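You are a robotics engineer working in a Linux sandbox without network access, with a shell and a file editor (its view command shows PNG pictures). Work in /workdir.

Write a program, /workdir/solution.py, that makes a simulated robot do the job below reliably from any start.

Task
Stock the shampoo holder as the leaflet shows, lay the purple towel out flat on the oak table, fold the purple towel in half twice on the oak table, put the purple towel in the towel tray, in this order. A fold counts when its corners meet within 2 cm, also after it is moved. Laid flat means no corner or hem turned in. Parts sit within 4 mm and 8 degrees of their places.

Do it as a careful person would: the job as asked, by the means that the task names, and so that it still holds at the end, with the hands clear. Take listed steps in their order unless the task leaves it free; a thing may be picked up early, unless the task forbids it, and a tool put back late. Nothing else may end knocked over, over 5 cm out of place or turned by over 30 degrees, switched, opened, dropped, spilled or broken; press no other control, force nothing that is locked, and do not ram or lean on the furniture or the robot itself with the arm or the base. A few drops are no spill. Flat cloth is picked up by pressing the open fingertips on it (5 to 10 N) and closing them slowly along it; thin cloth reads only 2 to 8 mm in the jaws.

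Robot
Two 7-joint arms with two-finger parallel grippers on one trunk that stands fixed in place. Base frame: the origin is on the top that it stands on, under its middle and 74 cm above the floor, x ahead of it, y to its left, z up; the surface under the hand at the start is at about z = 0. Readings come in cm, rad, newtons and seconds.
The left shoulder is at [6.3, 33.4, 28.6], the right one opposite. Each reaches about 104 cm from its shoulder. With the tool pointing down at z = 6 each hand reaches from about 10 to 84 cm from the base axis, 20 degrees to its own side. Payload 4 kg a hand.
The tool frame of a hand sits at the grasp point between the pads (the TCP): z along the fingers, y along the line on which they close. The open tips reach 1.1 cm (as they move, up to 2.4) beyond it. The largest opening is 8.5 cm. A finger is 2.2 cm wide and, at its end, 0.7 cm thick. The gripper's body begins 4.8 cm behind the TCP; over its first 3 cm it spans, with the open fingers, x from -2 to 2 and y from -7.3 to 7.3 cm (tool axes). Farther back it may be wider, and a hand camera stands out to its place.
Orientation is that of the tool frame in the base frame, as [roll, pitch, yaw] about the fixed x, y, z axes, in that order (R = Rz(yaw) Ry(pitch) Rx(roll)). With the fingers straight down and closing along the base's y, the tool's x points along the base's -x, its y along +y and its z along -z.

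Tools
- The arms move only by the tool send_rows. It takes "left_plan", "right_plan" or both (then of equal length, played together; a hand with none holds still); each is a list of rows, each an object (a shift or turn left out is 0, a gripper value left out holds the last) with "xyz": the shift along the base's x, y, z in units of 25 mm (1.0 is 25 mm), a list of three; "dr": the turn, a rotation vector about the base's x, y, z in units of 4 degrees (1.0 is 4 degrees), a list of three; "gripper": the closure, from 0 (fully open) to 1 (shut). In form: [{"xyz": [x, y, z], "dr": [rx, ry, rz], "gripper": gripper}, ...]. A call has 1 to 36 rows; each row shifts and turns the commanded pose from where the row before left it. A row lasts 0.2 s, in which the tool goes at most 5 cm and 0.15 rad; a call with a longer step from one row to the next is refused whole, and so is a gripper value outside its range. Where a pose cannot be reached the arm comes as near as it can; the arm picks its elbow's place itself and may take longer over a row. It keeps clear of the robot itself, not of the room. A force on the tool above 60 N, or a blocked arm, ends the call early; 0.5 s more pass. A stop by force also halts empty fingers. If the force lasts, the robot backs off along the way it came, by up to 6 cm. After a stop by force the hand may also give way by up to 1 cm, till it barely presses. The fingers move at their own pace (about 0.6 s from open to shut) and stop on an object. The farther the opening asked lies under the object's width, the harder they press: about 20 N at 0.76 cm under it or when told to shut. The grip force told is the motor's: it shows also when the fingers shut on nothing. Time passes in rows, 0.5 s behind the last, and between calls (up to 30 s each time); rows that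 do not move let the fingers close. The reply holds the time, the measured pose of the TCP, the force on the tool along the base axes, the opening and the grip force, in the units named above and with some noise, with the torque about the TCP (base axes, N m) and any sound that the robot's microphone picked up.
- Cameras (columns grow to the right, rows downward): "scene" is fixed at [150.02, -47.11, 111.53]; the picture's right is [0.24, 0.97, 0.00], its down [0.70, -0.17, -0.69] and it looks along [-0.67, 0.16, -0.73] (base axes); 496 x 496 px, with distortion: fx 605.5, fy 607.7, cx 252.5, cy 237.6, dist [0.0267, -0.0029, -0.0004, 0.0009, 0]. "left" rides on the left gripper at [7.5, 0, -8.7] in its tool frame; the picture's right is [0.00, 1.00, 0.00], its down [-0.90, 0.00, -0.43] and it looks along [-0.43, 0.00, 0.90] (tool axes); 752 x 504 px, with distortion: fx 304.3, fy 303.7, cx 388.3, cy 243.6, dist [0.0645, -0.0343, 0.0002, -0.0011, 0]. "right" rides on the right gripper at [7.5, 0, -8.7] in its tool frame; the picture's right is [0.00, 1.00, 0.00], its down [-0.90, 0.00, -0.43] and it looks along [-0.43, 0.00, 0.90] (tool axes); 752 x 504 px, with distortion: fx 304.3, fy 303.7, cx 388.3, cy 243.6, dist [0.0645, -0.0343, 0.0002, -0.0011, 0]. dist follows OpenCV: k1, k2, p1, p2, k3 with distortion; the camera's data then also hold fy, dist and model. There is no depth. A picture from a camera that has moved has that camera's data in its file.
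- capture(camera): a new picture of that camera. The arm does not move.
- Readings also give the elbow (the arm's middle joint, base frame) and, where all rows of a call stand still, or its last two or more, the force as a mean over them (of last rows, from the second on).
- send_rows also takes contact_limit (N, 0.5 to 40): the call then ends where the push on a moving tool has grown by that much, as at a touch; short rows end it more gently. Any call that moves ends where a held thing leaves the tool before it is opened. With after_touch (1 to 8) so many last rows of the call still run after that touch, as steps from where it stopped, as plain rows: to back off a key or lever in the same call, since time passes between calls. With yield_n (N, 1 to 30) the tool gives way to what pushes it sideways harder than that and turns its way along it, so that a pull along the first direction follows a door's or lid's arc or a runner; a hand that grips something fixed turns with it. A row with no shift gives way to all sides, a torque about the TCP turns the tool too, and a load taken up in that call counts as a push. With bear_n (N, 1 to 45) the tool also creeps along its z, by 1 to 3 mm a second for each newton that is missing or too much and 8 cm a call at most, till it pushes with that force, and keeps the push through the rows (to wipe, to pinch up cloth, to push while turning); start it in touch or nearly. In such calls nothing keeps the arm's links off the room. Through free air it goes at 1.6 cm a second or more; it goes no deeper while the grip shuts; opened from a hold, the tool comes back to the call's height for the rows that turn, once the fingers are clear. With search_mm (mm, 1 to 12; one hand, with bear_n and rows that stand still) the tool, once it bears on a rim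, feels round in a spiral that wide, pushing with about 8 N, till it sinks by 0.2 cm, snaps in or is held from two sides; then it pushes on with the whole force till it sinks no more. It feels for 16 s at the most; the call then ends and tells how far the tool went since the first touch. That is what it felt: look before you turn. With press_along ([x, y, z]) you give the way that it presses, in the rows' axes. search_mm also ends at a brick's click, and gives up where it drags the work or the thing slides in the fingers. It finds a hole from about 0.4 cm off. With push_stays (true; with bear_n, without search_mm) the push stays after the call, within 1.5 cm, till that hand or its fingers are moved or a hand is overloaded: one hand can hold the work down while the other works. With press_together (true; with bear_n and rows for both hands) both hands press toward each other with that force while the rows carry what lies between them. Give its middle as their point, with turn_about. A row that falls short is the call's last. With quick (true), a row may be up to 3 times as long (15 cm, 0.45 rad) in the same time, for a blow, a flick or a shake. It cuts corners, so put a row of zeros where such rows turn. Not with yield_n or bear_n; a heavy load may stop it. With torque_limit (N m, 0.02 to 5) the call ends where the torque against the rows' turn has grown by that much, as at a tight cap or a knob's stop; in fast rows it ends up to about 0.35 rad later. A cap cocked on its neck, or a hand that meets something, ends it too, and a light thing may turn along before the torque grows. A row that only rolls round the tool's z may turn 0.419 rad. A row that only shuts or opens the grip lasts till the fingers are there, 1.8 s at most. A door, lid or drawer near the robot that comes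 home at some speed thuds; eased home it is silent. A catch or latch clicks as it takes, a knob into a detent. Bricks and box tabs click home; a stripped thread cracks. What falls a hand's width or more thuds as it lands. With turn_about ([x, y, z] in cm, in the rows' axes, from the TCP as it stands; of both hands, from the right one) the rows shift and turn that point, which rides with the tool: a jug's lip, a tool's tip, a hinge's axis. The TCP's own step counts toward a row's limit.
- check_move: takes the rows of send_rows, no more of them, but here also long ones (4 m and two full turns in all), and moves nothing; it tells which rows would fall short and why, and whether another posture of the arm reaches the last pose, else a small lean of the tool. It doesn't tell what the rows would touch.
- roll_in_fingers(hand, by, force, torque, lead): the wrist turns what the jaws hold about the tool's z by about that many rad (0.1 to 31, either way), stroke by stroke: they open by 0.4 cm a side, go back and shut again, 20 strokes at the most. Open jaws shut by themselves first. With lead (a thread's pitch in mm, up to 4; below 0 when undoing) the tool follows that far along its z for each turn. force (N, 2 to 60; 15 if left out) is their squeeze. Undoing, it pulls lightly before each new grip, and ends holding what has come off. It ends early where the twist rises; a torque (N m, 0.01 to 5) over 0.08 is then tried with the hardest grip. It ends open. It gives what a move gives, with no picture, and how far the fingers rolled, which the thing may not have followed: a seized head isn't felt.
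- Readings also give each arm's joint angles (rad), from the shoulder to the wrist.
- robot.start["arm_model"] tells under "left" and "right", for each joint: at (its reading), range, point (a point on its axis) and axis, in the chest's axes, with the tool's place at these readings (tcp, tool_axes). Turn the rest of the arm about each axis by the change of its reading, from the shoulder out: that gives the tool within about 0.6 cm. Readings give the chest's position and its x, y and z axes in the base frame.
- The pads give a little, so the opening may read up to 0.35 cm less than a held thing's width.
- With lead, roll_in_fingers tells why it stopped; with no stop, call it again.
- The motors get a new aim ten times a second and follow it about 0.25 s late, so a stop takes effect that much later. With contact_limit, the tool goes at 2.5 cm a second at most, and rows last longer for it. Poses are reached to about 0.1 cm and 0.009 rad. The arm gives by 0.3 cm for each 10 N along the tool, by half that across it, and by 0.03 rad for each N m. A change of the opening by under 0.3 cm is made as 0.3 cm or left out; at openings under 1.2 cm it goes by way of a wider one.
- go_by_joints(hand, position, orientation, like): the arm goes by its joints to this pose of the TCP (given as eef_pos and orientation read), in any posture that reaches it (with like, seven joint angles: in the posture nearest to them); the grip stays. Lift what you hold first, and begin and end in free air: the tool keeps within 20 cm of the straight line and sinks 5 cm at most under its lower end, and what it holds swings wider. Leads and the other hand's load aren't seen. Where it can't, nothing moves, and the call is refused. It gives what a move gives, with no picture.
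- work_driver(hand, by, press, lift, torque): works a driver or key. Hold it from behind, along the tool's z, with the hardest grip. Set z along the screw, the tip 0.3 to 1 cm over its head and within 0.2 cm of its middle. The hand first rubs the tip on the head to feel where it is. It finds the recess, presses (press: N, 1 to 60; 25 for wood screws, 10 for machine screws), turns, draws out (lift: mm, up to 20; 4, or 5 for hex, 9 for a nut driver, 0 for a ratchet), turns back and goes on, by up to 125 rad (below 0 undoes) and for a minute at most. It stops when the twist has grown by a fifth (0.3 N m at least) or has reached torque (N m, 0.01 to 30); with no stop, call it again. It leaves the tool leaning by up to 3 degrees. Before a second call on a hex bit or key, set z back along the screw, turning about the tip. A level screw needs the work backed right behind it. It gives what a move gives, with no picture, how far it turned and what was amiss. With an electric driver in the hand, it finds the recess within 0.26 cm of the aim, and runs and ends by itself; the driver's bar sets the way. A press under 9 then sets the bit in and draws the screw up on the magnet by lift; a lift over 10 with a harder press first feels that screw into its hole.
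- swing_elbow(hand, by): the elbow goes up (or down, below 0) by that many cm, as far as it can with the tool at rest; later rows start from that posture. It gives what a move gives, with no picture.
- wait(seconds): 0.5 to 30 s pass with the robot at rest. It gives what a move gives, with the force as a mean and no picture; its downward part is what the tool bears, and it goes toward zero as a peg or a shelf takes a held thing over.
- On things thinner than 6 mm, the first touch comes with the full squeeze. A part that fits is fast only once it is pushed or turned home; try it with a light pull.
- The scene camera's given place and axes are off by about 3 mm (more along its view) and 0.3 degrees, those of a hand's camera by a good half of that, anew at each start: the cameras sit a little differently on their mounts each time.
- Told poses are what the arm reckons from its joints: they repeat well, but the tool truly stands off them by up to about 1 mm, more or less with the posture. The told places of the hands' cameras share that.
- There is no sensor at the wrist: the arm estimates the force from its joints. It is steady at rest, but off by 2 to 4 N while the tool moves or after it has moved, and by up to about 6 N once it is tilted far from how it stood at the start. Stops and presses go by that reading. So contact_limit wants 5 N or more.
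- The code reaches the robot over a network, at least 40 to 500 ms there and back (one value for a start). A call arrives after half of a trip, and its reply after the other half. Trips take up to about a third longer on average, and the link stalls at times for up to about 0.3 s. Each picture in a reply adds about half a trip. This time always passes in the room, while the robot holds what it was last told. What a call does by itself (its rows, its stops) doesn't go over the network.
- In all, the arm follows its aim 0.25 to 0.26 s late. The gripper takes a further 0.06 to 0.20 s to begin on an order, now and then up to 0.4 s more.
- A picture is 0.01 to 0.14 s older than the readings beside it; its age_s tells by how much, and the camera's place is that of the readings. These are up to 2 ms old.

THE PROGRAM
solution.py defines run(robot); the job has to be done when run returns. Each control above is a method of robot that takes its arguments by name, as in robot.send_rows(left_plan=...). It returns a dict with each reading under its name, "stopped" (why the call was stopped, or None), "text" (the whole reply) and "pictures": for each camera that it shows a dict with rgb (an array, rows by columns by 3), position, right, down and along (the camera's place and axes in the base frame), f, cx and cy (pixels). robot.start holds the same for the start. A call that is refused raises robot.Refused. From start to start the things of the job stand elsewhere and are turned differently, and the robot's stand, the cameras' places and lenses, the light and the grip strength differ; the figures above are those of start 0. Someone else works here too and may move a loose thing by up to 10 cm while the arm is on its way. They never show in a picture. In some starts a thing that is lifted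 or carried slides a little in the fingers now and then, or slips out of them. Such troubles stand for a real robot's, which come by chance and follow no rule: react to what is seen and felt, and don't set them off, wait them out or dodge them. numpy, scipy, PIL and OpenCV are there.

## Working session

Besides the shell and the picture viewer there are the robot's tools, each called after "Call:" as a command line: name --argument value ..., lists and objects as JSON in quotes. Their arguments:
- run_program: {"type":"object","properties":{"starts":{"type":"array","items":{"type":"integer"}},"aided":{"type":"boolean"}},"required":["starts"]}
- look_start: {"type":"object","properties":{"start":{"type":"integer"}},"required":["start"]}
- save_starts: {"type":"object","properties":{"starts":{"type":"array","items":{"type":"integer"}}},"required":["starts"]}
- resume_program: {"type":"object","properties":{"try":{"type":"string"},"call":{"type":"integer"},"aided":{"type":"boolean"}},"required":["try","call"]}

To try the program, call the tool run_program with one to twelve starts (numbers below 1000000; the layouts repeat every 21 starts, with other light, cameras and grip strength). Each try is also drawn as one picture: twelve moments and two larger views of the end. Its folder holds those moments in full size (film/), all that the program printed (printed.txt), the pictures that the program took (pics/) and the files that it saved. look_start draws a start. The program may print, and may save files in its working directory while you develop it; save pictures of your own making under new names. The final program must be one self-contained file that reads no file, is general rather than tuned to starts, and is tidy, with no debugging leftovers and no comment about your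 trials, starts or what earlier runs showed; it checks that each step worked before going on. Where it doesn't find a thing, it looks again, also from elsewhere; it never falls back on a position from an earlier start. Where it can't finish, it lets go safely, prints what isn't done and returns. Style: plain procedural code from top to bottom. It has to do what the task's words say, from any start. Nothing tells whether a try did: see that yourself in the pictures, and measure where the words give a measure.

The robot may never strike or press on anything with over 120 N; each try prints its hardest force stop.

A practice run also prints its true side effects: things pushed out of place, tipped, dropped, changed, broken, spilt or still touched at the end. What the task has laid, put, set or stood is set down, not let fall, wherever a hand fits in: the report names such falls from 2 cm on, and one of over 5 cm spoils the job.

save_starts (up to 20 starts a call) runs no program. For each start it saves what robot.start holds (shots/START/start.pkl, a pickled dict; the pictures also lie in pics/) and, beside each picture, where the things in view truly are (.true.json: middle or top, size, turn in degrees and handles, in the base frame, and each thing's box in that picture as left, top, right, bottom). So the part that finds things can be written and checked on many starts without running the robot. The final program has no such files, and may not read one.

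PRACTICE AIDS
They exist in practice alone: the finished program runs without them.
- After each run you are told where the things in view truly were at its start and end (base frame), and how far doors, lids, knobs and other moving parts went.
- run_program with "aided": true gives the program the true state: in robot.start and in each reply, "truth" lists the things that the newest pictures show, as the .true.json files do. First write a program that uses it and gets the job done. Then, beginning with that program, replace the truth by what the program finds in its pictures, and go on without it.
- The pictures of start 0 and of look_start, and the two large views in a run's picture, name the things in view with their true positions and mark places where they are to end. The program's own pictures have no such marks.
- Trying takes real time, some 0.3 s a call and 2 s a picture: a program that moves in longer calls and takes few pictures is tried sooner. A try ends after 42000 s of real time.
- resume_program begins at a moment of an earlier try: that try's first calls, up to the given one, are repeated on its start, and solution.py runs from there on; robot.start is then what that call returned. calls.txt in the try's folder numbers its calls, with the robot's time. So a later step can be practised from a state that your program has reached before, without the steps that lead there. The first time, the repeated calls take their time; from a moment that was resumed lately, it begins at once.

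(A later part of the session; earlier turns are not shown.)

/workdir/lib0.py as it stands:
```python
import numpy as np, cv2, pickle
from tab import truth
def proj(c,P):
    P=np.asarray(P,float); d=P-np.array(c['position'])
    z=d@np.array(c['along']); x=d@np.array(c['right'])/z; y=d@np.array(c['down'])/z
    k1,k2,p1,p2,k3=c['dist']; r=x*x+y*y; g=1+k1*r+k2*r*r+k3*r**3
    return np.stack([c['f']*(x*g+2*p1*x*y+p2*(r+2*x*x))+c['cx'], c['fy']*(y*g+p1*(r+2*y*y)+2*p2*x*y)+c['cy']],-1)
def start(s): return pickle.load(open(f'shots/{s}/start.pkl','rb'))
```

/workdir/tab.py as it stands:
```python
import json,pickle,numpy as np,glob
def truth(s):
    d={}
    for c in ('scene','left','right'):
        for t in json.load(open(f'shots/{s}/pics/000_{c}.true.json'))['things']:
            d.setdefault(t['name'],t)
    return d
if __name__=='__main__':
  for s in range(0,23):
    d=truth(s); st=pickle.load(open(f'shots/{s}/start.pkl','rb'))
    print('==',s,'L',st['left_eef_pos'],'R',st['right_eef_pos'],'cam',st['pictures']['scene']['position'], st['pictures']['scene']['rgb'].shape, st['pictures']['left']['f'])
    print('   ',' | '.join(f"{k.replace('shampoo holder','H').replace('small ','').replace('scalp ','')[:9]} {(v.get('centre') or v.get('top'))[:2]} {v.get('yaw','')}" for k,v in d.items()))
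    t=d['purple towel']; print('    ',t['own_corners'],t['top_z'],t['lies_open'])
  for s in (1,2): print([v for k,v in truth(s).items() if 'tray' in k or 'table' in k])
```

View /workdir/v/l.png

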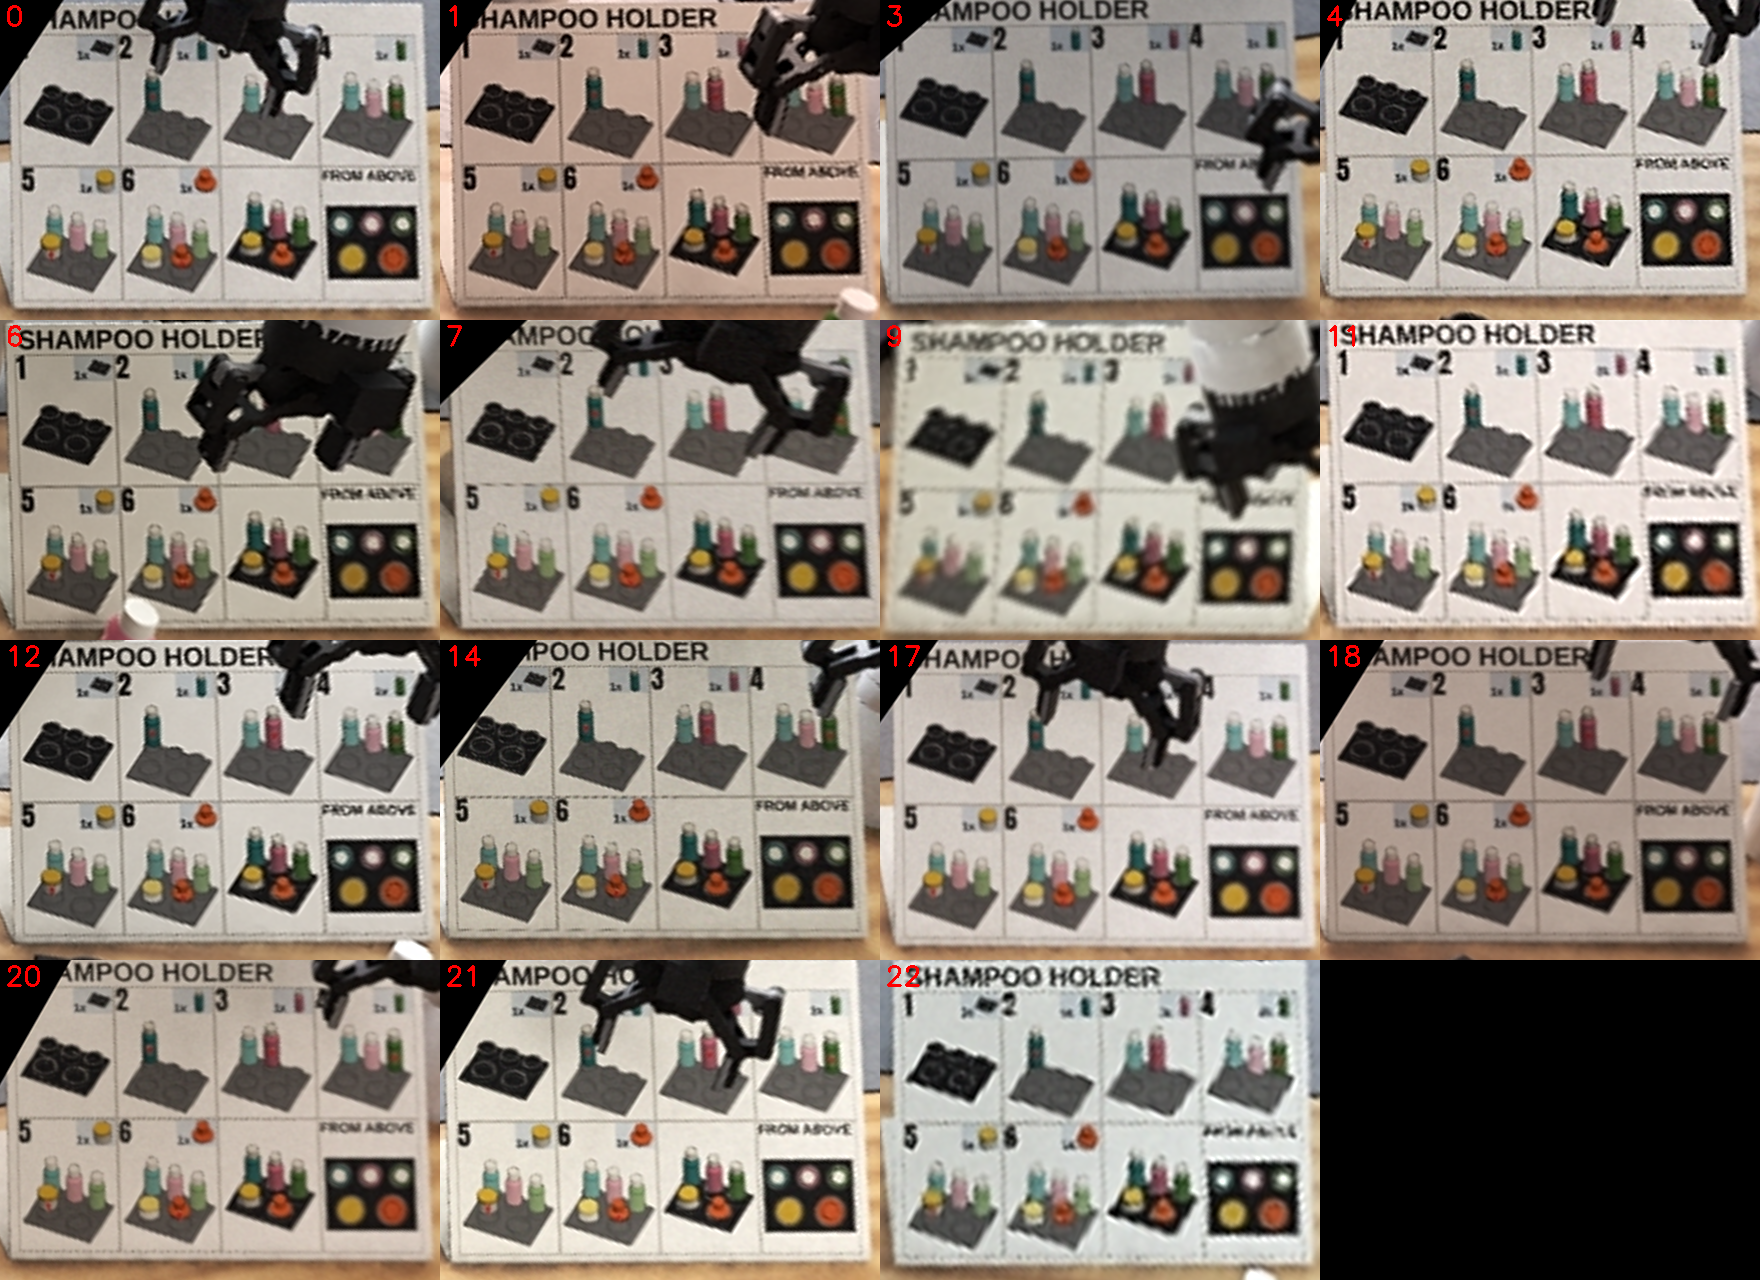

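```bash
cd /workdir; python3 -c "
from lib0 import *
for s in range(0,40):
    st=start(s); print(s, st['left_orientation'],st['left_joint angles'],'|',st['right_orientation'],st['right_joint angles'], st['chest position'])
"
mkdir -p exp; cat > exp/base.py <<'E'
import time, json
import numpy as np, cv2
from scipy.spatial.transform import Rotation as Rot, Slerp

HANDS=('left','right')
G={}
def take(r):
    G['s']=r
    return r
def pos(h): return np.array(G['s'][h+'_eef_pos'],float)
def rot(h): return Rot.from_euler('xyz',G['s'][h+'_orientation']).as_matrix()
def width(h): return G['s'][h+'_width']
def down(psi,tilt=0.0):
    R=np.array([[-1,0,0],[0,1,0],[0,0,-1.0]])
    return Rot.from_euler('z',psi).as_matrix()@Rot.from_euler('y',-tilt).as_matrix()@R
def heading(R):
    return np.arctan2(-R[0,1],R[1,1])
SH={'left':np.array([6.0,33.0]),'right':np.array([6.0,-33.0])}
def azim(h,p): d=p[:2]-SH[h]; return np.arctan2(d[1],d[0])
def wrap(a): return (a+np.pi)%(2*np.pi)-np.pi
def rows_between(poses):
    out=[]
    for (p0,R0),(p1,R1) in zip(poses,poses[1:]):
        out.append({'xyz':[float(v) for v in (p1-p0)/2.5],'dr':[float(v) for v in np.degrees(Rot.from_matrix(R1@R0.T).as_rotvec())/4]})
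    return out
def seg(p0,R0,p1,R1,n,turn=None):
    out=[]
    if turn is None: turn=0
    Rz=lambda a:Rot.from_euler('z',a).as_matrix()
    rv=Rot.from_matrix(Rz(-turn)@R1@R0.T).as_rotvec()
    for i in range(1,n+1):
        t=i/n
        out.append((p0+(p1-p0)*t,Rz(turn*t)@Rot.from_rotvec(rv*t).as_matrix()@R0))
    return out
def move(goals,step=4.0,grip=None,turn=None,**kw):
    robot=G['robot']; n=1; turn=turn or {}
    goals={h:(np.array(p,float),rot(h) if R is None else R) for h,(p,R) in goals.items()}
    for h,(p,R) in goals.items():
        t=turn.get(h,0)
        ang=abs(t)+Rot.from_matrix(Rot.from_euler('z',-t).as_matrix()@R@rot(h).T).magnitude()
        n=max(n,int(np.ceil(np.linalg.norm(p-pos(h))/step)),int(np.ceil(ang/0.14)))
    plans={h:rows_between([(pos(h),rot(h))]+seg(pos(h),rot(h),p,R,n,turn.get(h))) for h,(p,R) in goals.items()}
    if grip is not None:
        for h in plans: plans[h][0]['gripper']=float(grip)
    for i in range(0,n,36):
        r=take(robot.send_rows(**{h+'_plan':v[i:i+36] for h,v in plans.items()},**kw))
        if r['stopped']: print('stopped',r['stopped']); break
    return r
def rel(h):
    q=G['s'][h+'_joint angles'][6]
    return np.pi+(-q if h=='left' else q)
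def go(h,p,psi,tilt=0.0,**kw):
    p=np.array(p,float)
    now=azim(h,pos(h))+rel(h); now+=wrap(heading(rot(h))-now)
    goal=azim(h,p)+(psi-azim(h,p))%(2*np.pi)
    return move({h:(p,down(psi,tilt))},turn={h:goal-now},**kw)
def grip(hs,g,n=1,**kw):
    if isinstance(hs,str): hs=[hs]
    return take(G['robot'].send_rows(**{h+'_plan':[{'gripper':float(g)}]*n for h in hs},**kw))
def show(tag,h=None):
    s=G['s']
    for k in ([h] if h else HANDS):
        print(f"{tag} t={s['clock']} real={time.time()-G['t0']:.0f} {k} p={s[k+'_eef_pos']} o={s[k+'_orientation']} F={s[k+'_force']} w={s[k+'_width']} gf={s[k+'_finger_force']} q={s[k+'_joint angles']} stop={s['stopped']} pics={list(s.get('pictures',{}))}")
def cap(c):
    r=take(G['robot'].capture(camera=c))
    for t in r.get('truth',[]) or []:
        G.setdefault('T',{})[t['name']]=t
        if t['name']=='purple towel': print('   towel',c,{k:v for k,v in t.items() if k not in('name','box')})
    return r['pictures'][c]
def init(robot):
    G['robot']=robot; G['t0']=time.time(); take(robot.start)
    tr=robot.start.get('truth') or []
    G['T']={t['name']:t for t in tr}
E
cat > exp/e1.py <<'E'
def run(robot):
    init(robot); T=G['T']; print(robot.start.get('truth'))
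    print([a for a in dir(robot) if not a.startswith('_')])
    show('start')
    H=np.array(T['shampoo holder']['centre']); W=np.array(T['purple towel']['centre'])
    r=go('right',[H[0]+5,H[1],25],np.pi); show('a'); print(r['text'])
    cap('right'); show('cap')
    go('right',[H[0]-7.5,H[1],16],np.pi,-0.445); show('b'); cap('right')
    go('right',[H[0]+2,H[1],30],np.pi,0.5); show('c'); cap('right')
    go('right',[H[0]+10,H[1]-5,25],np.pi,-0.445); show('d'); cap('right')
    go('right',[H[0],H[1]-25,35],np.pi); show('e')
    go('left',[W[0]-5,W[1],25],np.pi,-0.445); show('f'); cap('left')
    go('left',[W[0]+2,W[1],12],np.pi); show('g'); cap('left')
    cap('scene')
    print(robot.check_move(left_plan=[{'xyz':[30,0,0]}]))
E
cat exp/base.py exp/e1.py > solution.py
```

```text
0 [-3.14, 0.002, 3.14] [0.688, 0.855, -0.028, 0.489, 0.023, 1.794, 2.442] | [-3.142, 0.002, 3.141] [-0.356, 0.428, 0.405, 1.415, -0.169, 1.332, -2.374] [0.0, 0.02, 28.58]
1 [-3.141, 0.002, -3.141] [-0.173, 0.52, -0.771, 1.419, 0.363, 1.347, 2.531] | [3.141, 0.002, 3.14] [-0.417, 0.55, -1.114, 1.396, 0.49, 1.489, 2.468] [0.0, 0.01, 28.59]
2 [-3.141, 0.0, 3.141] [-0.658, 0.426, -1.058, 1.658, 0.384, 1.285, 2.67] | [-3.141, 0.0, 3.142] [-0.017, 0.379, -0.654, 1.634, 0.243, 1.21, 2.454] [0.0, 0.01, 28.6]
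3 [-3.142, 0.0, 3.141] [0.426, 0.784, -0.323, 0.836, 0.225, 1.548, 2.48] | [-3.141, 0.004, 3.14] [0.513, 0.377, 1.122, 1.696, -0.354, 1.29, -2.463] [-0.01, -0.0, 28.58]
4 [3.141, 0.0, 3.141] [0.635, 0.749, 0.0, 0.82, 0.0, 1.571, 2.506] | [3.141, 0.0, 3.141] [0.017, 0.072, 0.438, 1.758, -0.031, 1.319, -2.714] [-0.0, 0.0, 28.56]
5 [-3.14, 0.002, 3.14] [0.763, 0.878, 0.211, 0.489, -0.166, 1.782, 2.482] | [-3.141, 0.0, -3.141] [-0.398, 0.293, 0.337, 1.497, -0.098, 1.367, -2.4] [-0.01, -0.01, 28.57]
6 [3.141, 0.0, -3.141] [-0.023, 0.246, -0.541, 1.522, 0.127, 1.408, 2.615] | [3.141, 0.001, 3.141] [-0.731, 0.639, -1.463, 1.56, 0.635, 1.513, 2.395] [-0.02, -0.0, 28.59]
7 [3.141, 0.0, 3.14] [0.684, 0.833, -0.009, 0.567, 0.007, 1.742, 2.454] | [3.142, 0.001, 3.14] [-0.145, 0.515, 0.665, 1.316, -0.314, 1.414, -2.349] [0.01, -0.01, 28.61]
8 [-3.142, 0.0, -3.141] [0.049, 0.389, -0.634, 1.531, 0.234, 1.3, 2.433] | [3.14, -0.002, -3.141] [-0.817, 0.442, 0.087, 1.513, -0.04, 1.192, -2.232] [0.0, 0.03, 28.59]
9 [3.142, 0.002, 3.142] [-0.452, 0.457, -1.0, 1.44, 0.382, 1.45, 2.597] | [-3.14, 0.002, -3.142] [-0.414, 0.426, 0.314, 1.445, -0.134, 1.29, -2.403] [-0.01, -0.01, 28.6]
10 [-3.14, 0.0, 3.14] [-0.031, 0.314, -0.649, 1.484, 0.19, 1.407, 2.519] | [-3.142, 0.0, 3.141] [-0.97, 0.428, -0.127, 1.45, 0.054, 1.267, -2.302] [0.0, -0.01, 28.59]
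11 [3.142, 0.0, 3.141] [-0.274, 0.197, -0.728, 1.592, 0.133, 1.403, 2.676] | [-3.141, 0.0, 3.141] [-0.562, 0.4, 0.258, 1.342, -0.099, 1.41, -2.325] [0.01, 0.0, 28.59]
12 [3.141, 0.0, -3.142] [0.211, 0.44, -0.501, 1.501, 0.216, 1.257, 2.402] | [-3.14, 0.002, -3.14] [-0.572, 0.55, -1.274, 1.415, 0.525, 1.552, 2.477] [-0.01, -0.01, 28.58]
13 [3.141, 0.0, 3.141] [0.319, 0.176, -0.387, 1.548, 0.066, 1.429, 2.431] | [3.141, -0.002, 3.142] [-0.346, 0.649, -0.935, 1.445, 0.525, 1.312, 2.515] [-0.01, 0.0, 28.57]
14 [-3.142, 0.0, -3.14] [0.621, 0.778, -0.096, 0.738, 0.068, 1.627, 2.456] | [-3.14, -0.001, -3.138] [0.635, 0.407, 1.323, 1.593, -0.394, 1.454, -2.424] [-0.01, -0.02, 28.57]
15 [-3.14, 0.0, -3.141] [0.504, 0.229, -0.239, 1.477, 0.054, 1.442, 2.398] | [-3.141, 0.0, -3.142] [-1.082, 0.429, -0.269, 1.415, 0.115, 1.312, -2.334] [-0.01, -0.02, 28.57]
16 [3.141, 0.0, 3.141] [0.759, 0.461, -0.159, 1.424, 0.073, 1.264, 2.218] | [-3.141, 0.0, -3.141] [0.178, 0.339, 0.81, 1.642, -0.255, 1.271, -2.463] [0.01, -0.01, 28.57]
17 [3.142, 0.0, 3.141] [0.543, 0.452, -0.421, 1.497, 0.19, 1.232, 2.152] | [-3.141, 0.0, 3.14] [-0.157, 0.394, 0.545, 1.499, -0.208, 1.306, -2.421] [0.0, 0.02, 28.59]
18 [3.141, 0.0, 3.141] [0.759, 0.375, -0.045, 1.527, 0.017, 1.239, 2.334] | [-3.141, 0.002, -3.14] [0.553, 0.353, 1.159, 1.543, -0.325, 1.456, -2.52] [-0.0, 0.01, 28.58]
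19 [3.141, -0.002, 3.142] [-0.494, 0.506, -1.063, 1.531, 0.447, 1.37, 2.538] | [-3.14, 0.0, 3.14] [-0.6, 0.41, 0.208, 1.407, -0.084, 1.333, -2.332] [-0.01, -0.0, 28.57]
20 [-3.142, 0.002, -3.141] [0.855, 0.405, 0.059, 1.51, -0.024, 1.227, 2.349] | [3.141, 0.001, -3.141] [0.307, 0.262, 0.88, 1.723, -0.211, 1.255, -2.519] [0.01, -0.0, 28.58]
21 [3.141, 0.0, -3.141] [0.829, 0.653, 0.044, 1.002, -0.026, 1.487, 2.349] | [-3.14, 0.002, 3.141] [-0.237, 0.525, 0.534, 1.347, -0.265, 1.337, -2.37] [0.0, -0.0, 28.59]
22 [3.142, 0.0, -3.14] [0.094, 0.405, -0.628, 1.452, 0.239, 1.361, 2.407] | [3.142, 0.0, -3.141] [-0.874, 0.098, -0.04, 1.686, 0.003, 1.358, -2.309] [-0.02, -0.01, 28.56]
23 [-3.141, -0.002, -3.14] [2.361, -0.85, 1.424, 1.669, 0.838, 1.616, 2.178] | [3.141, 0.0, -3.14] [-0.429, 0.4, 0.368, 1.306, -0.141, 1.463, -2.353] [-0.0, -0.0, 28.57]
24 [3.141, 0.0, 3.141] [0.611, 0.766, -0.099, 0.764, 0.068, 1.613, 2.463] | [3.142, 0.0, -3.138] [-0.056, 0.36, 0.665, 1.524, -0.225, 1.337, -2.396] [0.01, 0.0, 28.57]
25 [3.139, -0.001, 3.137] [0.717, 0.463, -0.208, 1.454, 0.098, 1.241, 2.211] | [-3.14, 0.0, 3.141] [0.024, 0.326, 0.654, 1.707, -0.213, 1.178, -2.456] [0.02, -0.01, 28.57]
26 [3.141, 0.0, -3.14] [0.913, 0.438, 0.054, 1.166, -0.024, 1.539, 2.278] | [3.142, 0.0, -3.142] [-0.454, 0.436, 0.309, 1.518, -0.138, 1.208, -2.356] [0.01, 0.01, 28.58]
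27 [-3.141, 0.0, 3.142] [0.152, 0.377, -0.534, 1.415, 0.19, 1.4, 2.454] | [-3.14, 0.005, -3.142] [-0.695, 0.649, -1.44, 1.562, 0.649, 1.496, 2.375] [0.0, -0.0, 28.59]
28 [-3.141, 0.0, 3.141] [0.599, 0.757, -0.105, 0.7, 0.073, 1.686, 2.475] | [3.14, 0.0, -3.141] [-0.25, 0.496, 0.48, 1.419, -0.232, 1.285, -2.395] [-0.0, 0.01, 28.58]
29 [3.14, 0.0, -3.141] [0.225, 0.431, -0.478, 1.496, 0.204, 1.265, 2.414] | [-3.142, 0.0, 3.141] [-0.939, 0.424, -0.099, 1.442, 0.042, 1.278, -2.307] [-0.0, 0.02, 28.58]
30 [3.142, 0.0, -3.142] [-0.562, 0.393, -0.946, 1.599, 0.325, 1.319, 2.71] | [3.14, 0.0, 3.142] [-0.396, 0.396, 0.356, 1.267, -0.136, 1.503, -2.405] [-0.0, -0.0, 28.59]
31 [-3.142, 0.0, -3.142] [0.145, 0.414, -0.52, 1.576, 0.215, 1.21, 2.436] | [-3.141, 0.0, 3.14] [-0.695, 0.604, -1.414, 1.511, 0.597, 1.531, 2.428] [0.02, 0.01, 28.58]
32 [-3.141, 0.0, -3.141] [-0.159, 0.312, -0.73, 1.653, 0.216, 1.258, 2.527] | [3.142, 0.0, 3.142] [-0.49, 0.4, 0.38, 1.302, -0.145, 1.468, -2.285] [-0.0, -0.0, 28.58]
33 [3.141, 0.0, -3.141] [0.307, 0.403, -0.379, 1.386, 0.148, 1.381, 2.456] | [3.142, 0.002, 3.14] [-0.689, 0.646, -1.431, 1.553, 0.641, 1.501, 2.381] [-0.0, -0.01, 28.58]
34 [3.141, 0.0, 3.142] [-0.143, 0.524, -0.686, 1.508, 0.344, 1.232, 2.55] | [3.142, 0.0, -3.141] [-0.042, 0.374, -0.656, 1.672, 0.244, 1.18, 2.466] [0.01, -0.01, 28.59]
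35 [-3.138, 0.002, -3.138] [0.815, 0.363, -0.003, 1.279, 0.0, 1.496, 2.32] | [3.141, -0.002, -3.14] [-0.12, 0.202, 0.473, 1.595, -0.094, 1.368, -2.538] [-0.0, 0.01, 28.59]
36 [-3.142, 0.0, -3.141] [0.105, 0.393, -0.618, 1.41, 0.227, 1.41, 2.421] | [3.14, 0.0, -3.141] [0.435, 0.569, 0.892, 1.403, -0.443, 1.377, -2.676] [-0.01, -0.01, 28.59]
37 [3.141, 0.0, -3.14] [0.613, 0.726, -0.009, 0.848, 0.005, 1.567, 2.52] | [-3.14, 0.0, -3.14] [0.11, 0.155, 0.648, 1.604, -0.093, 1.412, -2.595] [-0.01, -0.01, 28.59]
38 [-3.141, 0.0, 3.142] [0.422, 0.663, -0.297, 0.906, 0.182, 1.595, 2.487] | [-3.14, 0.0, -3.138] [0.494, 0.291, 1.112, 1.63, -0.265, 1.384, -2.487] [-0.0, 0.01, 28.58]
39 [-3.141, 0.0, 3.141] [0.74, 0.476, -0.201, 1.426, 0.096, 1.248, 2.192] | [-3.14, -0.002, 3.142] [-0.162, 0.442, 0.592, 1.33, -0.239, 1.443, -2.403] [-0.01, -0.01, 28.58]
```

Call:
run_program --starts '[1]' --aided true

```text
start 1: the program crashed; ended at 6 s after 2 calls; force stops 0; side effects: none; picture: runs/003_start1/film.png
truly, at the start (base frame, cm): shampoo holder middle [50.1, -29.2, 1.5], turned -70.0 degrees; small shampoo bottle middle [71.2, -28.0, 5.8], turned 10.0 degrees; small rinse bottle middle [64.3, -33.6, 5.8], turned 174.0 degrees; scalp tonic bottle middle [46.9, -13.5, 5.8], turned 113.0 degrees; small mask tub middle [64.9, -45.0, 2.1], turned -85.0 degrees; scalp brush middle [76.7, -3.6, 2.4], turned -68.0 degrees; purple towel middle [64.3, 11.5, 2.1], its own corners [[67.2, 12.3, 0.3], [72.4, 5.2, 2.8], [70.3, 4.5, 4.1], [46.3, 11.0, 0.7]], 31% lying open; oak table top [49.8, 9.0, 0.0], turned 90.0 degrees; towel tray top [68.0, 45.5, 0.5], turned 90.0 degrees; shampoo holder leaflet middle [27.8, -25.0, 13.3], turned 94.0 degrees; towel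 tray middle [68.0, 45.5, 1.1], turned 90.0 degrees
truly, at the end (base frame, cm): shampoo holder middle [50.1, -29.2, 1.5], turned -70.0 degrees; small shampoo bottle middle [71.2, -28.0, 5.8], turned 10.0 degrees; small rinse bottle middle [64.3, -33.6, 5.8], turned 174.0 degrees; scalp tonic bottle middle [46.9, -13.5, 5.8], turned 113.0 degrees; small mask tub middle [64.9, -45.0, 2.1], turned -85.0 degrees; scalp brush middle [76.7, -3.6, 2.4], turned -68.0 degrees; purple towel middle [64.3, 11.5, 2.1], its own corners [[67.2, 12.3, 0.3], [72.4, 5.2, 2.8], [70.3, 4.5, 4.1], [46.3, 11.0, 0.7]], 31% lying open; oak table top [49.8, 9.0, 0.0], turned 90.0 degrees; towel tray top [68.0, 45.5, 0.5], turned 90.0 degrees; shampoo holder leaflet middle [27.8, -25.0, 13.3], turned 94.0 degrees; towel tray middle [68.0, 45.5, 1.1], turned 90.0 degrees
ot_top_z': [0.0, 2.2]}]
['Refused', 'start']
start t=0.0 real=0 left p=[50.93, 19.06, 27.69] o=[-3.141, 0.002, -3.141] F=[0.0, 0.0, 0.0] w=8.51 gf=0.0 q=[-0.173, 0.52, -0.771, 1.419, 0.363, 1.347, 2.531] stop=None pics=['scene', 'right', 'left']
start t=0.0 real=0 right p=[49.5, -22.52, 31.61] o=[3.141, 0.002, 3.14] F=[0.0, 0.0, 0.0] w=8.51 gf=0.0 q=[-0.417, 0.55, -1.114, 1.396, 0.49, 1.489, 2.468] stop=None pics=['scene', 'right', 'left']
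a t=5.4 real=5 left p=[50.93, 19.06, 27.69] o=[-3.141, 0.002, -3.141] F=[-0.4, -0.3, 0.5] w=8.51 gf=0.0 q=[-0.173, 0.52, -0.771, 1.417, 0.363, 1.347, 2.531] stop=None pics=[]
a t=5.4 real=5 right p=[54.99, -29.21, 24.89] o=[-3.14, 0.002, -0.002] F=[-0.7, -0.8, 1.4] w=8.51 gf=0.0 q=[-0.103, 0.501, -0.284, 1.408, 0.141, 1.255, -0.194] stop=None pics=[]
clock: 5.4
left_eef_pos: [50.93, 19.06, 27.69]
left_orientation: [-3.141, 0.002, -3.141]
left_force: [-0.4, -0.3, 0.5]
left_torque: [0.03, -0.05, 0.0]
left_width: 8.51
left_finger_force: 0.0
left_joint angles: [-0.173, 0.52, -0.771, 1.417, 0.363, 1.347, 2.531]
left_elbow: [26.11, 37.2, 65.29]
right_eef_pos: [54.99, -29.21, 24.89]
right_orientation: [-3.14, 0.002, -0.002]
right_force: [-0.7, -0.8, 1.4]
right_torque: [0.33, -0.21, 0.09]
right_width: 8.51
right_finger_force: 0.0
right_joint angles: [-0.103, 0.501, -0.284, 1.408, 0.141, 1.255, -0.194]
right_elbow: [25.88, -35.6, 65.59]
right joints allow a turn about the tool's z of: [3.84, -4.014]
chest position: [0.0, 0.01, 28.59]
chest axes: [[1.0, 0.0, 0.0], [0.0, 1.0, 0.0], [0.0, 0.0, 1.0]]
   towel right {'centre': [64.3, 11.5, 2.1], 'corners': [[76.2, 6.7, 2.3], [68.4, 21.3, 0.5], [50.0, 17.1, 0.9], [47.5, 10.1, 0.3]], 'top_z': 5.9, 'own_corners': [[67.2, 12.3, 0.3], [72.4, 5.2, 2.8], [70.3, 4.5, 4.1], [46.3, 11.0, 0.7]], 'lies_open': 0.31}
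Traceback (most recent call last):
  File "solution.py", line 80, in run
    cap('right'); show('cap')
                  ~~~~^^^^^^^
  File "solution.py", line 63, in show
    print(f"{tag} t={s['clock']} real={time.time()-G['t0']:.0f} {k} p={s[k+'_eef_pos']} o={s[k+'_orientation']} F={s[k+'_force']} w={s[k+'_width']} gf={s[k+'_finger_force']} q={s[k+'_joint angles']} stop={s['stopped']} pics={list(s.get('pictures',{}))}")
                     ~^^^^^^^^^
KeyError: 'clock'
```

```bash
cd /workdir; sed -i "s/r=take(G\['robot'\].capture(camera=c))/r=G['robot'].capture(camera=c)/" exp/base.py; cat exp/base.py exp/e1.py > solution.py
```

```text
(no output)
```

Call:
run_program --starts '[1]' --aided true

```text
start 1: the program ran to its end; ended at 24 s after 15 calls; force stops 0; side effects: none; picture: runs/004_start1/film.png
truly, at the start (base frame, cm): shampoo holder middle [50.1, -29.2, 1.5], turned -70.0 degrees; small shampoo bottle middle [71.2, -28.0, 5.8], turned 10.0 degrees; small rinse bottle middle [64.3, -33.6, 5.8], turned 174.0 degrees; scalp tonic bottle middle [46.9, -13.5, 5.8], turned 113.0 degrees; small mask tub middle [64.9, -45.0, 2.1], turned -85.0 degrees; scalp brush middle [76.7, -3.6, 2.4], turned -68.0 degrees; purple towel middle [64.3, 11.5, 2.1], its own corners [[67.2, 12.3, 0.3], [72.4, 5.2, 2.8], [70.3, 4.5, 4.1], [46.3, 11.0, 0.7]], 31% lying open; oak table top [49.8, 9.0, 0.0], turned 90.0 degrees; towel tray top [68.0, 45.5, 0.5], turned 90.0 degrees; shampoo holder leaflet middle [27.8, -25.0, 13.3], turned 94.0 degrees; towel tray middle [68.0, 45.5, 1.1], turned 90.0 degrees
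truly, at the end (base frame, cm): shampoo holder middle [50.1, -29.2, 1.5], turned -70.0 degrees; small shampoo bottle middle [71.2, -28.0, 5.8], turned 10.0 degrees; small rinse bottle middle [64.3, -33.6, 5.8], turned 174.0 degrees; scalp tonic bottle middle [46.9, -13.5, 5.8], turned 113.0 degrees; small mask tub middle [64.9, -45.0, 2.1], turned -85.0 degrees; scalp brush middle [76.7, -3.6, 2.4], turned -68.0 degrees; purple towel middle [64.3, 11.5, 2.1], its own corners [[67.2, 12.3, 0.3], [72.4, 5.2, 2.8], [70.3, 4.5, 4.1], [46.3, 11.0, 0.7]], 31% lying open; oak table top [49.8, 9.0, 0.0], turned 90.0 degrees; towel tray top [68.0, 45.5, 0.5], turned 90.0 degrees; towel tray middle [68.0, 45.5, 1.1], turned 90.0 degrees
1.258, -0.325] stop=None pics=[]
g t=22.9 real=25 right p=[50.05, -54.2, 35.0] o=[-3.14, -0.002, 0.0] F=[-0.7, -0.1, -0.5] w=8.51 gf=0.1 q=[-0.562, 0.436, -0.185, 1.168, 0.075, 1.543, 0.393] stop=None pics=[]
   towel left {'centre': [64.3, 11.5, 2.1], 'corners': [[76.2, 6.7, 2.3], [68.4, 21.3, 0.5], [50.0, 17.1, 0.9], [47.5, 10.1, 0.3]], 'top_z': 5.9, 'own_corners': [[67.2, 12.3, 0.3], [72.4, 5.2, 2.8], [70.3, 4.5, 4.1], [46.3, 11.0, 0.7]], 'lies_open': 0.31}
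   towel scene {'centre': [64.3, 11.5, 2.1], 'corners': [[76.2, 6.7, 2.3], [68.4, 21.3, 0.5], [50.0, 17.1, 0.9], [47.5, 10.1, 0.3]], 'top_z': 5.9, 'own_corners': [[67.2, 12.3, 0.3], [72.4, 5.2, 2.8], [70.3, 4.5, 4.1], [46.3, 11.0, 0.7]], 'lies_open': 0.31}
{'stopped': None, 'text': 'left hand would fall short: row 1 (row 1: joint 4 at its end (1 is at the shoulder); short by 66.2 cm and 0.0 rad; no clear posture reaches the last pose from here)', 'left hand would fall short': 'row 1 (row 1: joint 4 at its end (1 is at the shoulder); short by 66.2 cm and 0.0 rad; no clear posture reaches the last pose from here)', 'truth': [{'name': 'shampoo holder', 'centre': [50.1, -29.2, 1.5], 'size': [17.6, 14.0, 3.0], 'yaw': -70.0, 'tilt': 0, 'foot_top_z': [0.0, 3.0]}, {'name': 'small shampoo bottle', 'centre': [71.2, -28.0, 5.8], 'size': [3.8, 3.8, 11.5], 'yaw': 10.0, 'tilt': 0, 'foot_top_z': [0.0, 11.5]}, {'name': 'small rinse bottle', 'centre': [64.3, -33.6, 5.8], 'size': [3.8, 3.8, 11.5], 'yaw': 174.0, 'tilt': 0, 'foot_top_z': [0.0, 11.5]}, {'name': 'scalp tonic bottle', 'centre': [46.9, -13.5, 5.8], 'size': [3.8, 3.8, 11.5], 'yaw': 113.0, 'tilt': 0, 'foot_top_z': [0.0, 11.5]}, {'name': 'small mask tub', 'centre': [64.9, -45.0, 2.1], 'size': [4.9, 4.9, 4.2], 'yaw': -85.0, 'tilt': 0, 'foot_top_z': [0.0, 4.2]}, {'name': 'scalp brush', 'centre': [76.7, -3.6, 2.4], 'size': [5.2, 5.2, 4.7], 'yaw': -68.0, 'tilt': 0, 'foot_top_z': [0.0, 4.7]}, {'name': 'purple towel', 'centre': [64.3, 11.5, 2.1], 'corners': [[76.2, 6.7, 2.3], [68.4, 21.3, 0.5], [50.0, 17.1, 0.9], [47.5, 10.1, 0.3]], 'top_z': 5.9, 'own_corners': [[67.2, 12.3, 0.3], [72.4, 5.2, 2.8], [70.3, 4.5, 4.1], [46.3, 11.0, 0.7]], 'lies_open': 0.31}, {'name': 'oak table', 'top': [49.8, 9.0, 0.0], 'size': [119.0, 73.5], 'yaw': 90.0},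 {'name': 'towel tray', 'top': [68.0, 45.5, 0.5], 'size': [19.0, 28.0], 'yaw': 90.0}, {'name': 'towel tray', 'centre': [68.0, 45.5, 1.1], 'size': [20.0, 29.0, 2.2], 'yaw': 90.0, 'tilt': 0, 'foot_top_z': [0.0, 2.2]}], 'pictures': {}}
```

```bash
cd /workdir; ls runs/004_start1 runs/004_start1/*/; cat runs/004_start1/calls.txt | cut -c1-200; grep -E '^[a-g] t' runs/004_start1/printed.txt | cut -c1-200; cat > mont.py <<'E'
import sys,cv2,numpy as np
def mont(ims,out,cols=2,w=None):
    ims=[cv2.imread(i) if isinstance(i,str) else i for i in ims]
    if w: ims=[cv2.resize(m,(w,int(m.shape[0]*w/m.shape[1])),interpolation=cv2.INTER_AREA if w<m.shape[1] else cv2.INTER_CUBIC) for m in ims]
    H=max(m.shape[0] for m in ims); W=max(m.shape[1] for m in ims)
    rows=(len(ims)+cols-1)//cols; o=np.zeros((rows*H,cols*W,3),np.uint8)
    for k,m in enumerate(ims): o[k//cols*H:k//cols*H+m.shape[0],k%cols*W:k%cols*W+m.shape[1]]=m
    cv2.imwrite(out,o)
if __name__=='__main__':
    cols=int(sys.argv[1]); w=int(sys.argv[2]); ims=[]
    for f in sys.argv[3:]:
        m=cv2.imread(f); cv2.putText(m,f.split('/')[-1][:-4],(5,20),0,0.6,(0,255,255),2); ims.append(m)
    mont(ims,'/workdir/v/m.png',cols,w or None)
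E
python3 mont.py 2 0 $(ls runs/004_start1/pics/*.png | grep -v 000_ | grep -v scene)
```

```text
runs/004_start1:
calls.txt
film
film.png
pics
printed.txt
solution.py

runs/004_start1/film/:
00_0s.png
01_0s.png
02_5s.png
03_5s.png
04_10s.png
05_10s.png
06_21s.png
07_21s.png
08_23s.png
09_23s.png
10_24s.png
11_24s.png

runs/004_start1/pics/:
000_left.json
000_left.png
000_right.json
000_right.png
000_scene.json
000_scene.png
003_right.json
003_right.png
005_right.json
005_right.png
008_right.json
008_right.png
010_right.json
010_right.png
014_left.json
014_left.png
016_left.json
016_left.png
017_scene.json
017_scene.png
1 5.2 s send_rows
2 5.4 s capture
3 7.5 s send_rows
4 7.6 s capture
5 10.4 s send_rows
6 10.6 s capture
7 12.9 s send_rows
8 13.0 s capture
9 15.2 s send_rows
10 21.1 s send_rows
11 21.3 s capture
12 22.9 s send_rows
13 23.0 s capture
14 23.3 s capture
15 23.5 s check_move
a t=5.2 real=5 left p=[50.93, 19.06, 27.69] o=[-3.141, 0.002, -3.141] F=[-0.3, -0.3, 0.5] w=8.51 gf=0.0 q=[-0.173, 0.52, -0.771, 1.417, 0.363, 1.347, 2.531] stop=None pics=[]
a t=5.2 real=5 right p=[55.04, -29.25, 24.91] o=[-3.14, 0.0, 0.0] F=[-1.4, -1.5, 0.7] w=8.51 gf=0.0 q=[-0.105, 0.499, -0.284, 1.41, 0.141, 1.251, -0.192] stop=None pics=[]
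b t=7.5 real=8 left p=[50.93, 19.06, 27.69] o=[-3.141, 0.002, -3.141] F=[-0.3, -0.3, 0.5] w=8.51 gf=0.0 q=[-0.173, 0.52, -0.771, 1.417, 0.363, 1.347, 2.531] stop=None pics=[]
b t=7.5 real=8 right p=[42.5, -29.13, 16.0] o=[3.141, -0.445, 0.0] F=[-0.7, -1.1, -1.9] w=8.51 gf=0.1 q=[0.079, 0.152, -0.091, 2.409, 0.541, 0.166, -0.682] stop=None pics=[]
c t=10.4 real=11 left p=[50.93, 19.05, 27.7] o=[-3.141, 0.003, -3.141] F=[-0.3, -0.3, 0.5] w=8.51 gf=0.1 q=[-0.171, 0.518, -0.771, 1.419, 0.363, 1.347, 2.529] stop=None pics=[]
c t=10.4 real=11 right p=[52.19, -29.16, 30.08] o=[-3.138, 0.497, 0.007] F=[-0.2, -0.3, -0.3] w=8.51 gf=0.1 q=[-0.028, 0.796, -0.239, 0.819, 0.093, 2.033, -0.155] stop=None pics=[]
d t=12.9 real=14 left p=[50.93, 19.06, 27.69] o=[-3.141, 0.002, -3.141] F=[-0.3, -0.3, 0.5] w=8.51 gf=0.1 q=[-0.173, 0.52, -0.771, 1.417, 0.363, 1.347, 2.531] stop=None pics=[]
d t=12.9 real=14 right p=[60.09, -34.27, 24.95] o=[3.14, -0.443, -0.005] F=[0.1, -0.2, -0.5] w=8.51 gf=0.1 q=[-0.213, 0.34, -0.243, 1.754, 0.145, 0.616, -0.103] stop=None pics=[]
e t=15.2 real=17 left p=[50.93, 19.06, 27.7] o=[-3.141, 0.003, -3.141] F=[-0.3, -0.2, 0.5] w=8.51 gf=0.1 q=[-0.173, 0.52, -0.771, 1.419, 0.363, 1.347, 2.531] stop=None pics=[]
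e t=15.2 real=17 right p=[50.05, -54.2, 34.96] o=[-3.136, -0.004, 0.0] F=[-0.1, 0.2, 0.2] w=8.51 gf=0.0 q=[-0.564, 0.436, -0.185, 1.169, 0.072, 1.543, 0.394] stop=None pics=[]
f t=21.1 real=22 left p=[59.28, 11.5, 25.1] o=[-3.138, -0.449, 0.0] F=[-2.7, -0.6, 2.1] w=8.51 gf=0.1 q=[0.607, 0.419, 0.164, 1.616, 0.204, 0.719, -0.599] stop=None pics=[]
f t=21.1 real=22 right p=[50.05, -54.2, 34.98] o=[-3.138, -0.002, 0.0] F=[-0.7, -0.1, -0.7] w=8.51 gf=0.1 q=[-0.562, 0.438, -0.185, 1.168, 0.075, 1.543, 0.393] stop=None pics=[]
g t=22.9 real=25 left p=[66.23, 11.47, 11.98] o=[3.137, 0.011, 0.0] F=[-2.6, 1.0, 0.3] w=8.51 gf=0.1 q=[0.346, 0.956, 0.023, 0.935, -0.028, 1.258, -0.325] stop=None pics=[]
g t=22.9 real=25 right p=[50.05, -54.2, 35.0] o=[-3.14, -0.002, 0.0] F=[-0.7, -0.1, -0.5] w=8.51 gf=0.1 q=[-0.562, 0.436, -0.185, 1.168, 0.075, 1.543, 0.393] stop=None pics=[]
```

View /workdir/v/m.png

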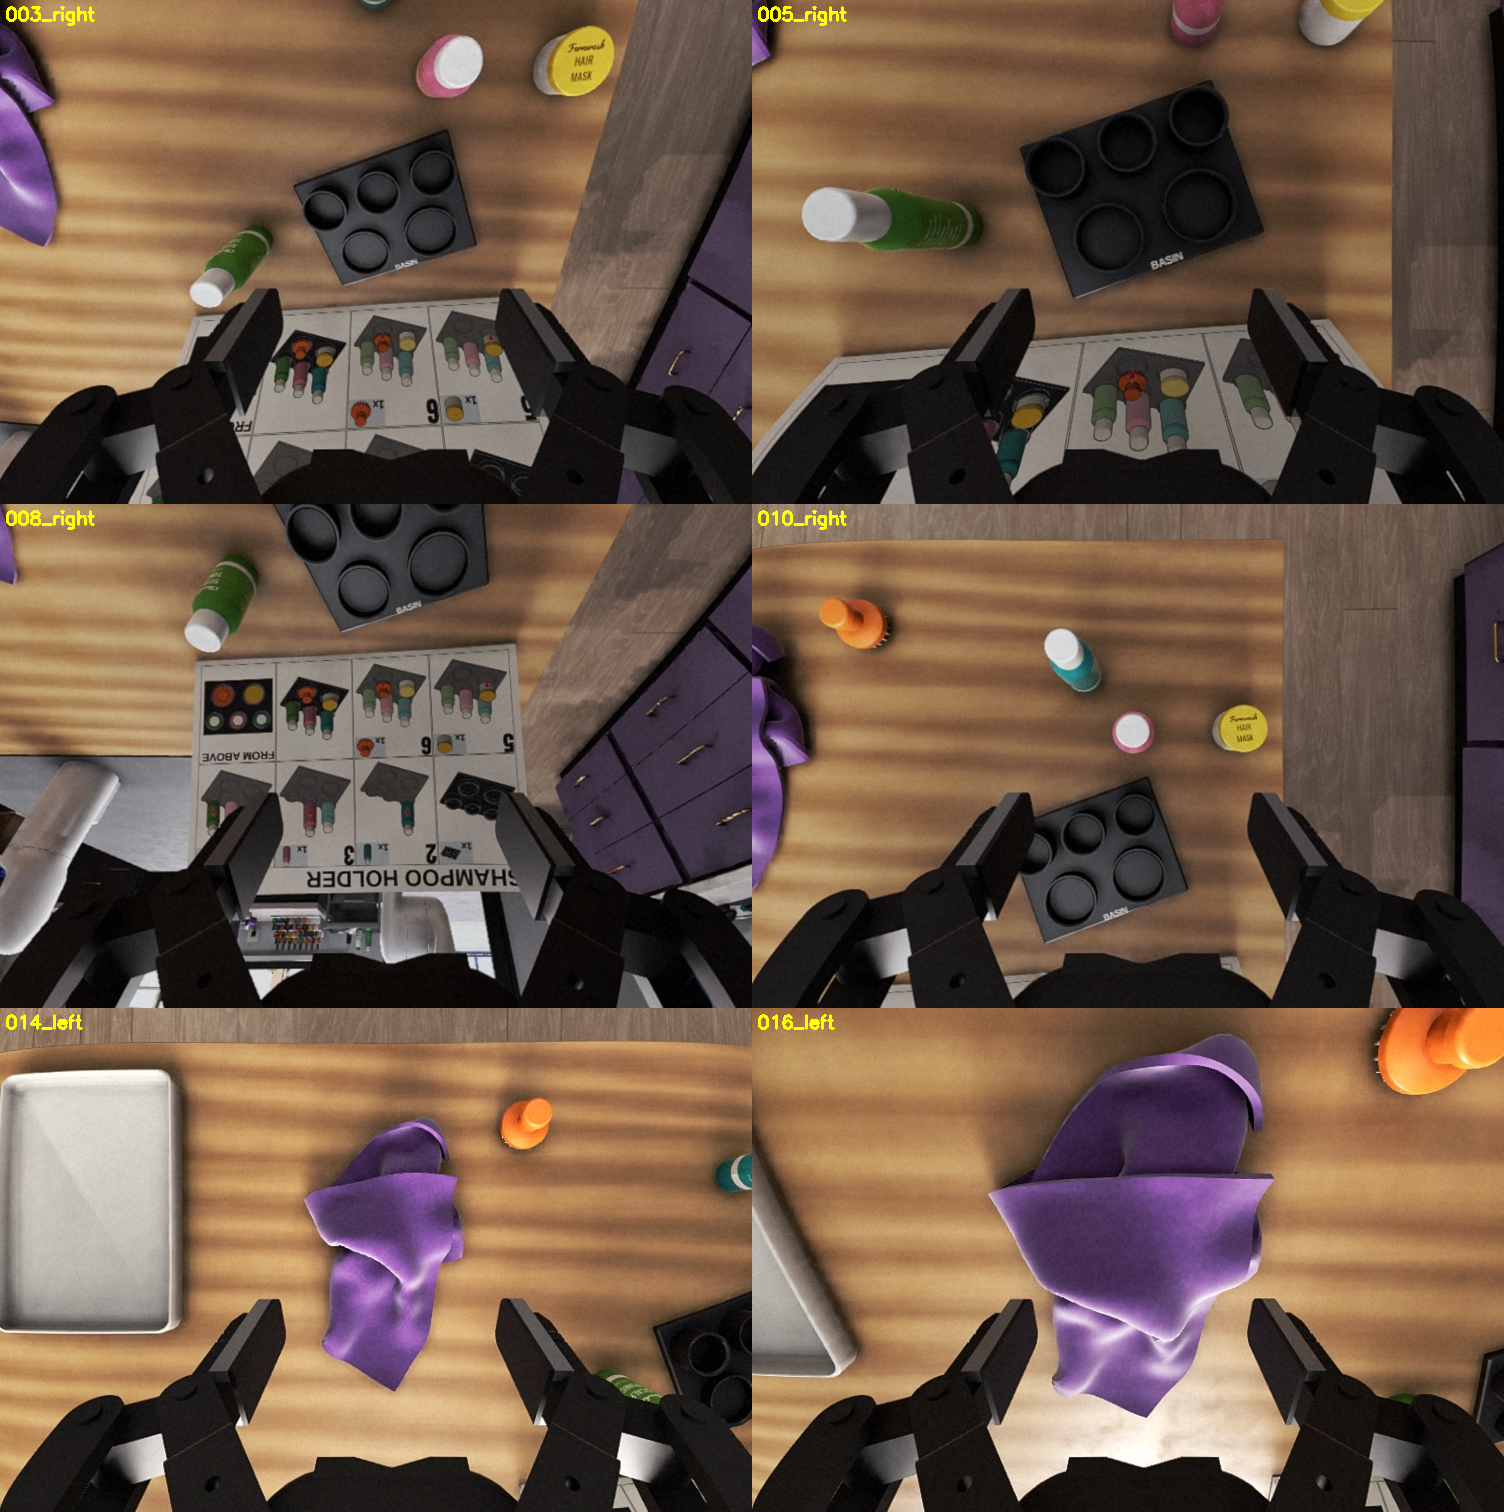

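```bash
cd /workdir; cat >> exp/base.py <<'E'
def ext(w):
    s=(w/2-0.6)/5.7
    return 2.4-5.7*(1-np.sqrt(1-s*s))
def G_of(w): return float(np.clip(1-w/8.5,0,1))
def pinch(h,xy,psi,w=4.0,force=7,n=8,z0=2.0):
    robot=G['robot']
    go(h,[xy[0],xy[1],z0+ext(w)+4],psi,grip=G_of(w))
    go(h,[xy[0],xy[1],z0+ext(w)],psi); show('above',h)
    take(robot.send_rows(**{h+'_plan':[{'xyz':[0,0,-0.1]}]*int(z0/0.25+2)},contact_limit=5)); show('touch',h)
    take(robot.send_rows(**{h+'_plan':[{}]*2+[{'gripper':float(g)} for g in np.linspace(G_of(w),1,n)]+[{}]*2},bear_n=force)); show('shut',h)
def own(c='scene'):
    cap(c); return np.array(G['T']['purple towel']['own_corners'])
E
cat > exp/e2.py <<'E'
def run(robot):
    init(robot); T=G['T']
    C=np.array(T['purple towel']['own_corners']); W=np.array(T['purple towel']['centre'])
    go('right',[50,-50,35],np.pi/2)
    d=W[:2]-C[3,:2]; d/=np.linalg.norm(d)
    xy=C[3,:2]+d*3
    pinch('left',xy,np.arctan2(d[1],d[0])+np.pi/2,4.0)
    cap('left')
    move({'left':([xy[0],xy[1],10],None)},step=2); show('up','left'); cap('left'); cap('scene')
    move({'left':([60,12,35],None)},step=3); show('up','left'); cap('scene')
    move({'left':([60,12,55],None)},step=3); show('up','left'); cap('scene')
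    go('right',[60,-15,35],np.pi/2,1.0); show('r','right'); cap('right'); cap('left')
    take(robot.wait(seconds=2)); show('w'); cap('scene')
E
cat exp/base.py exp/e2.py > solution.py
```

```text
(no output)
```

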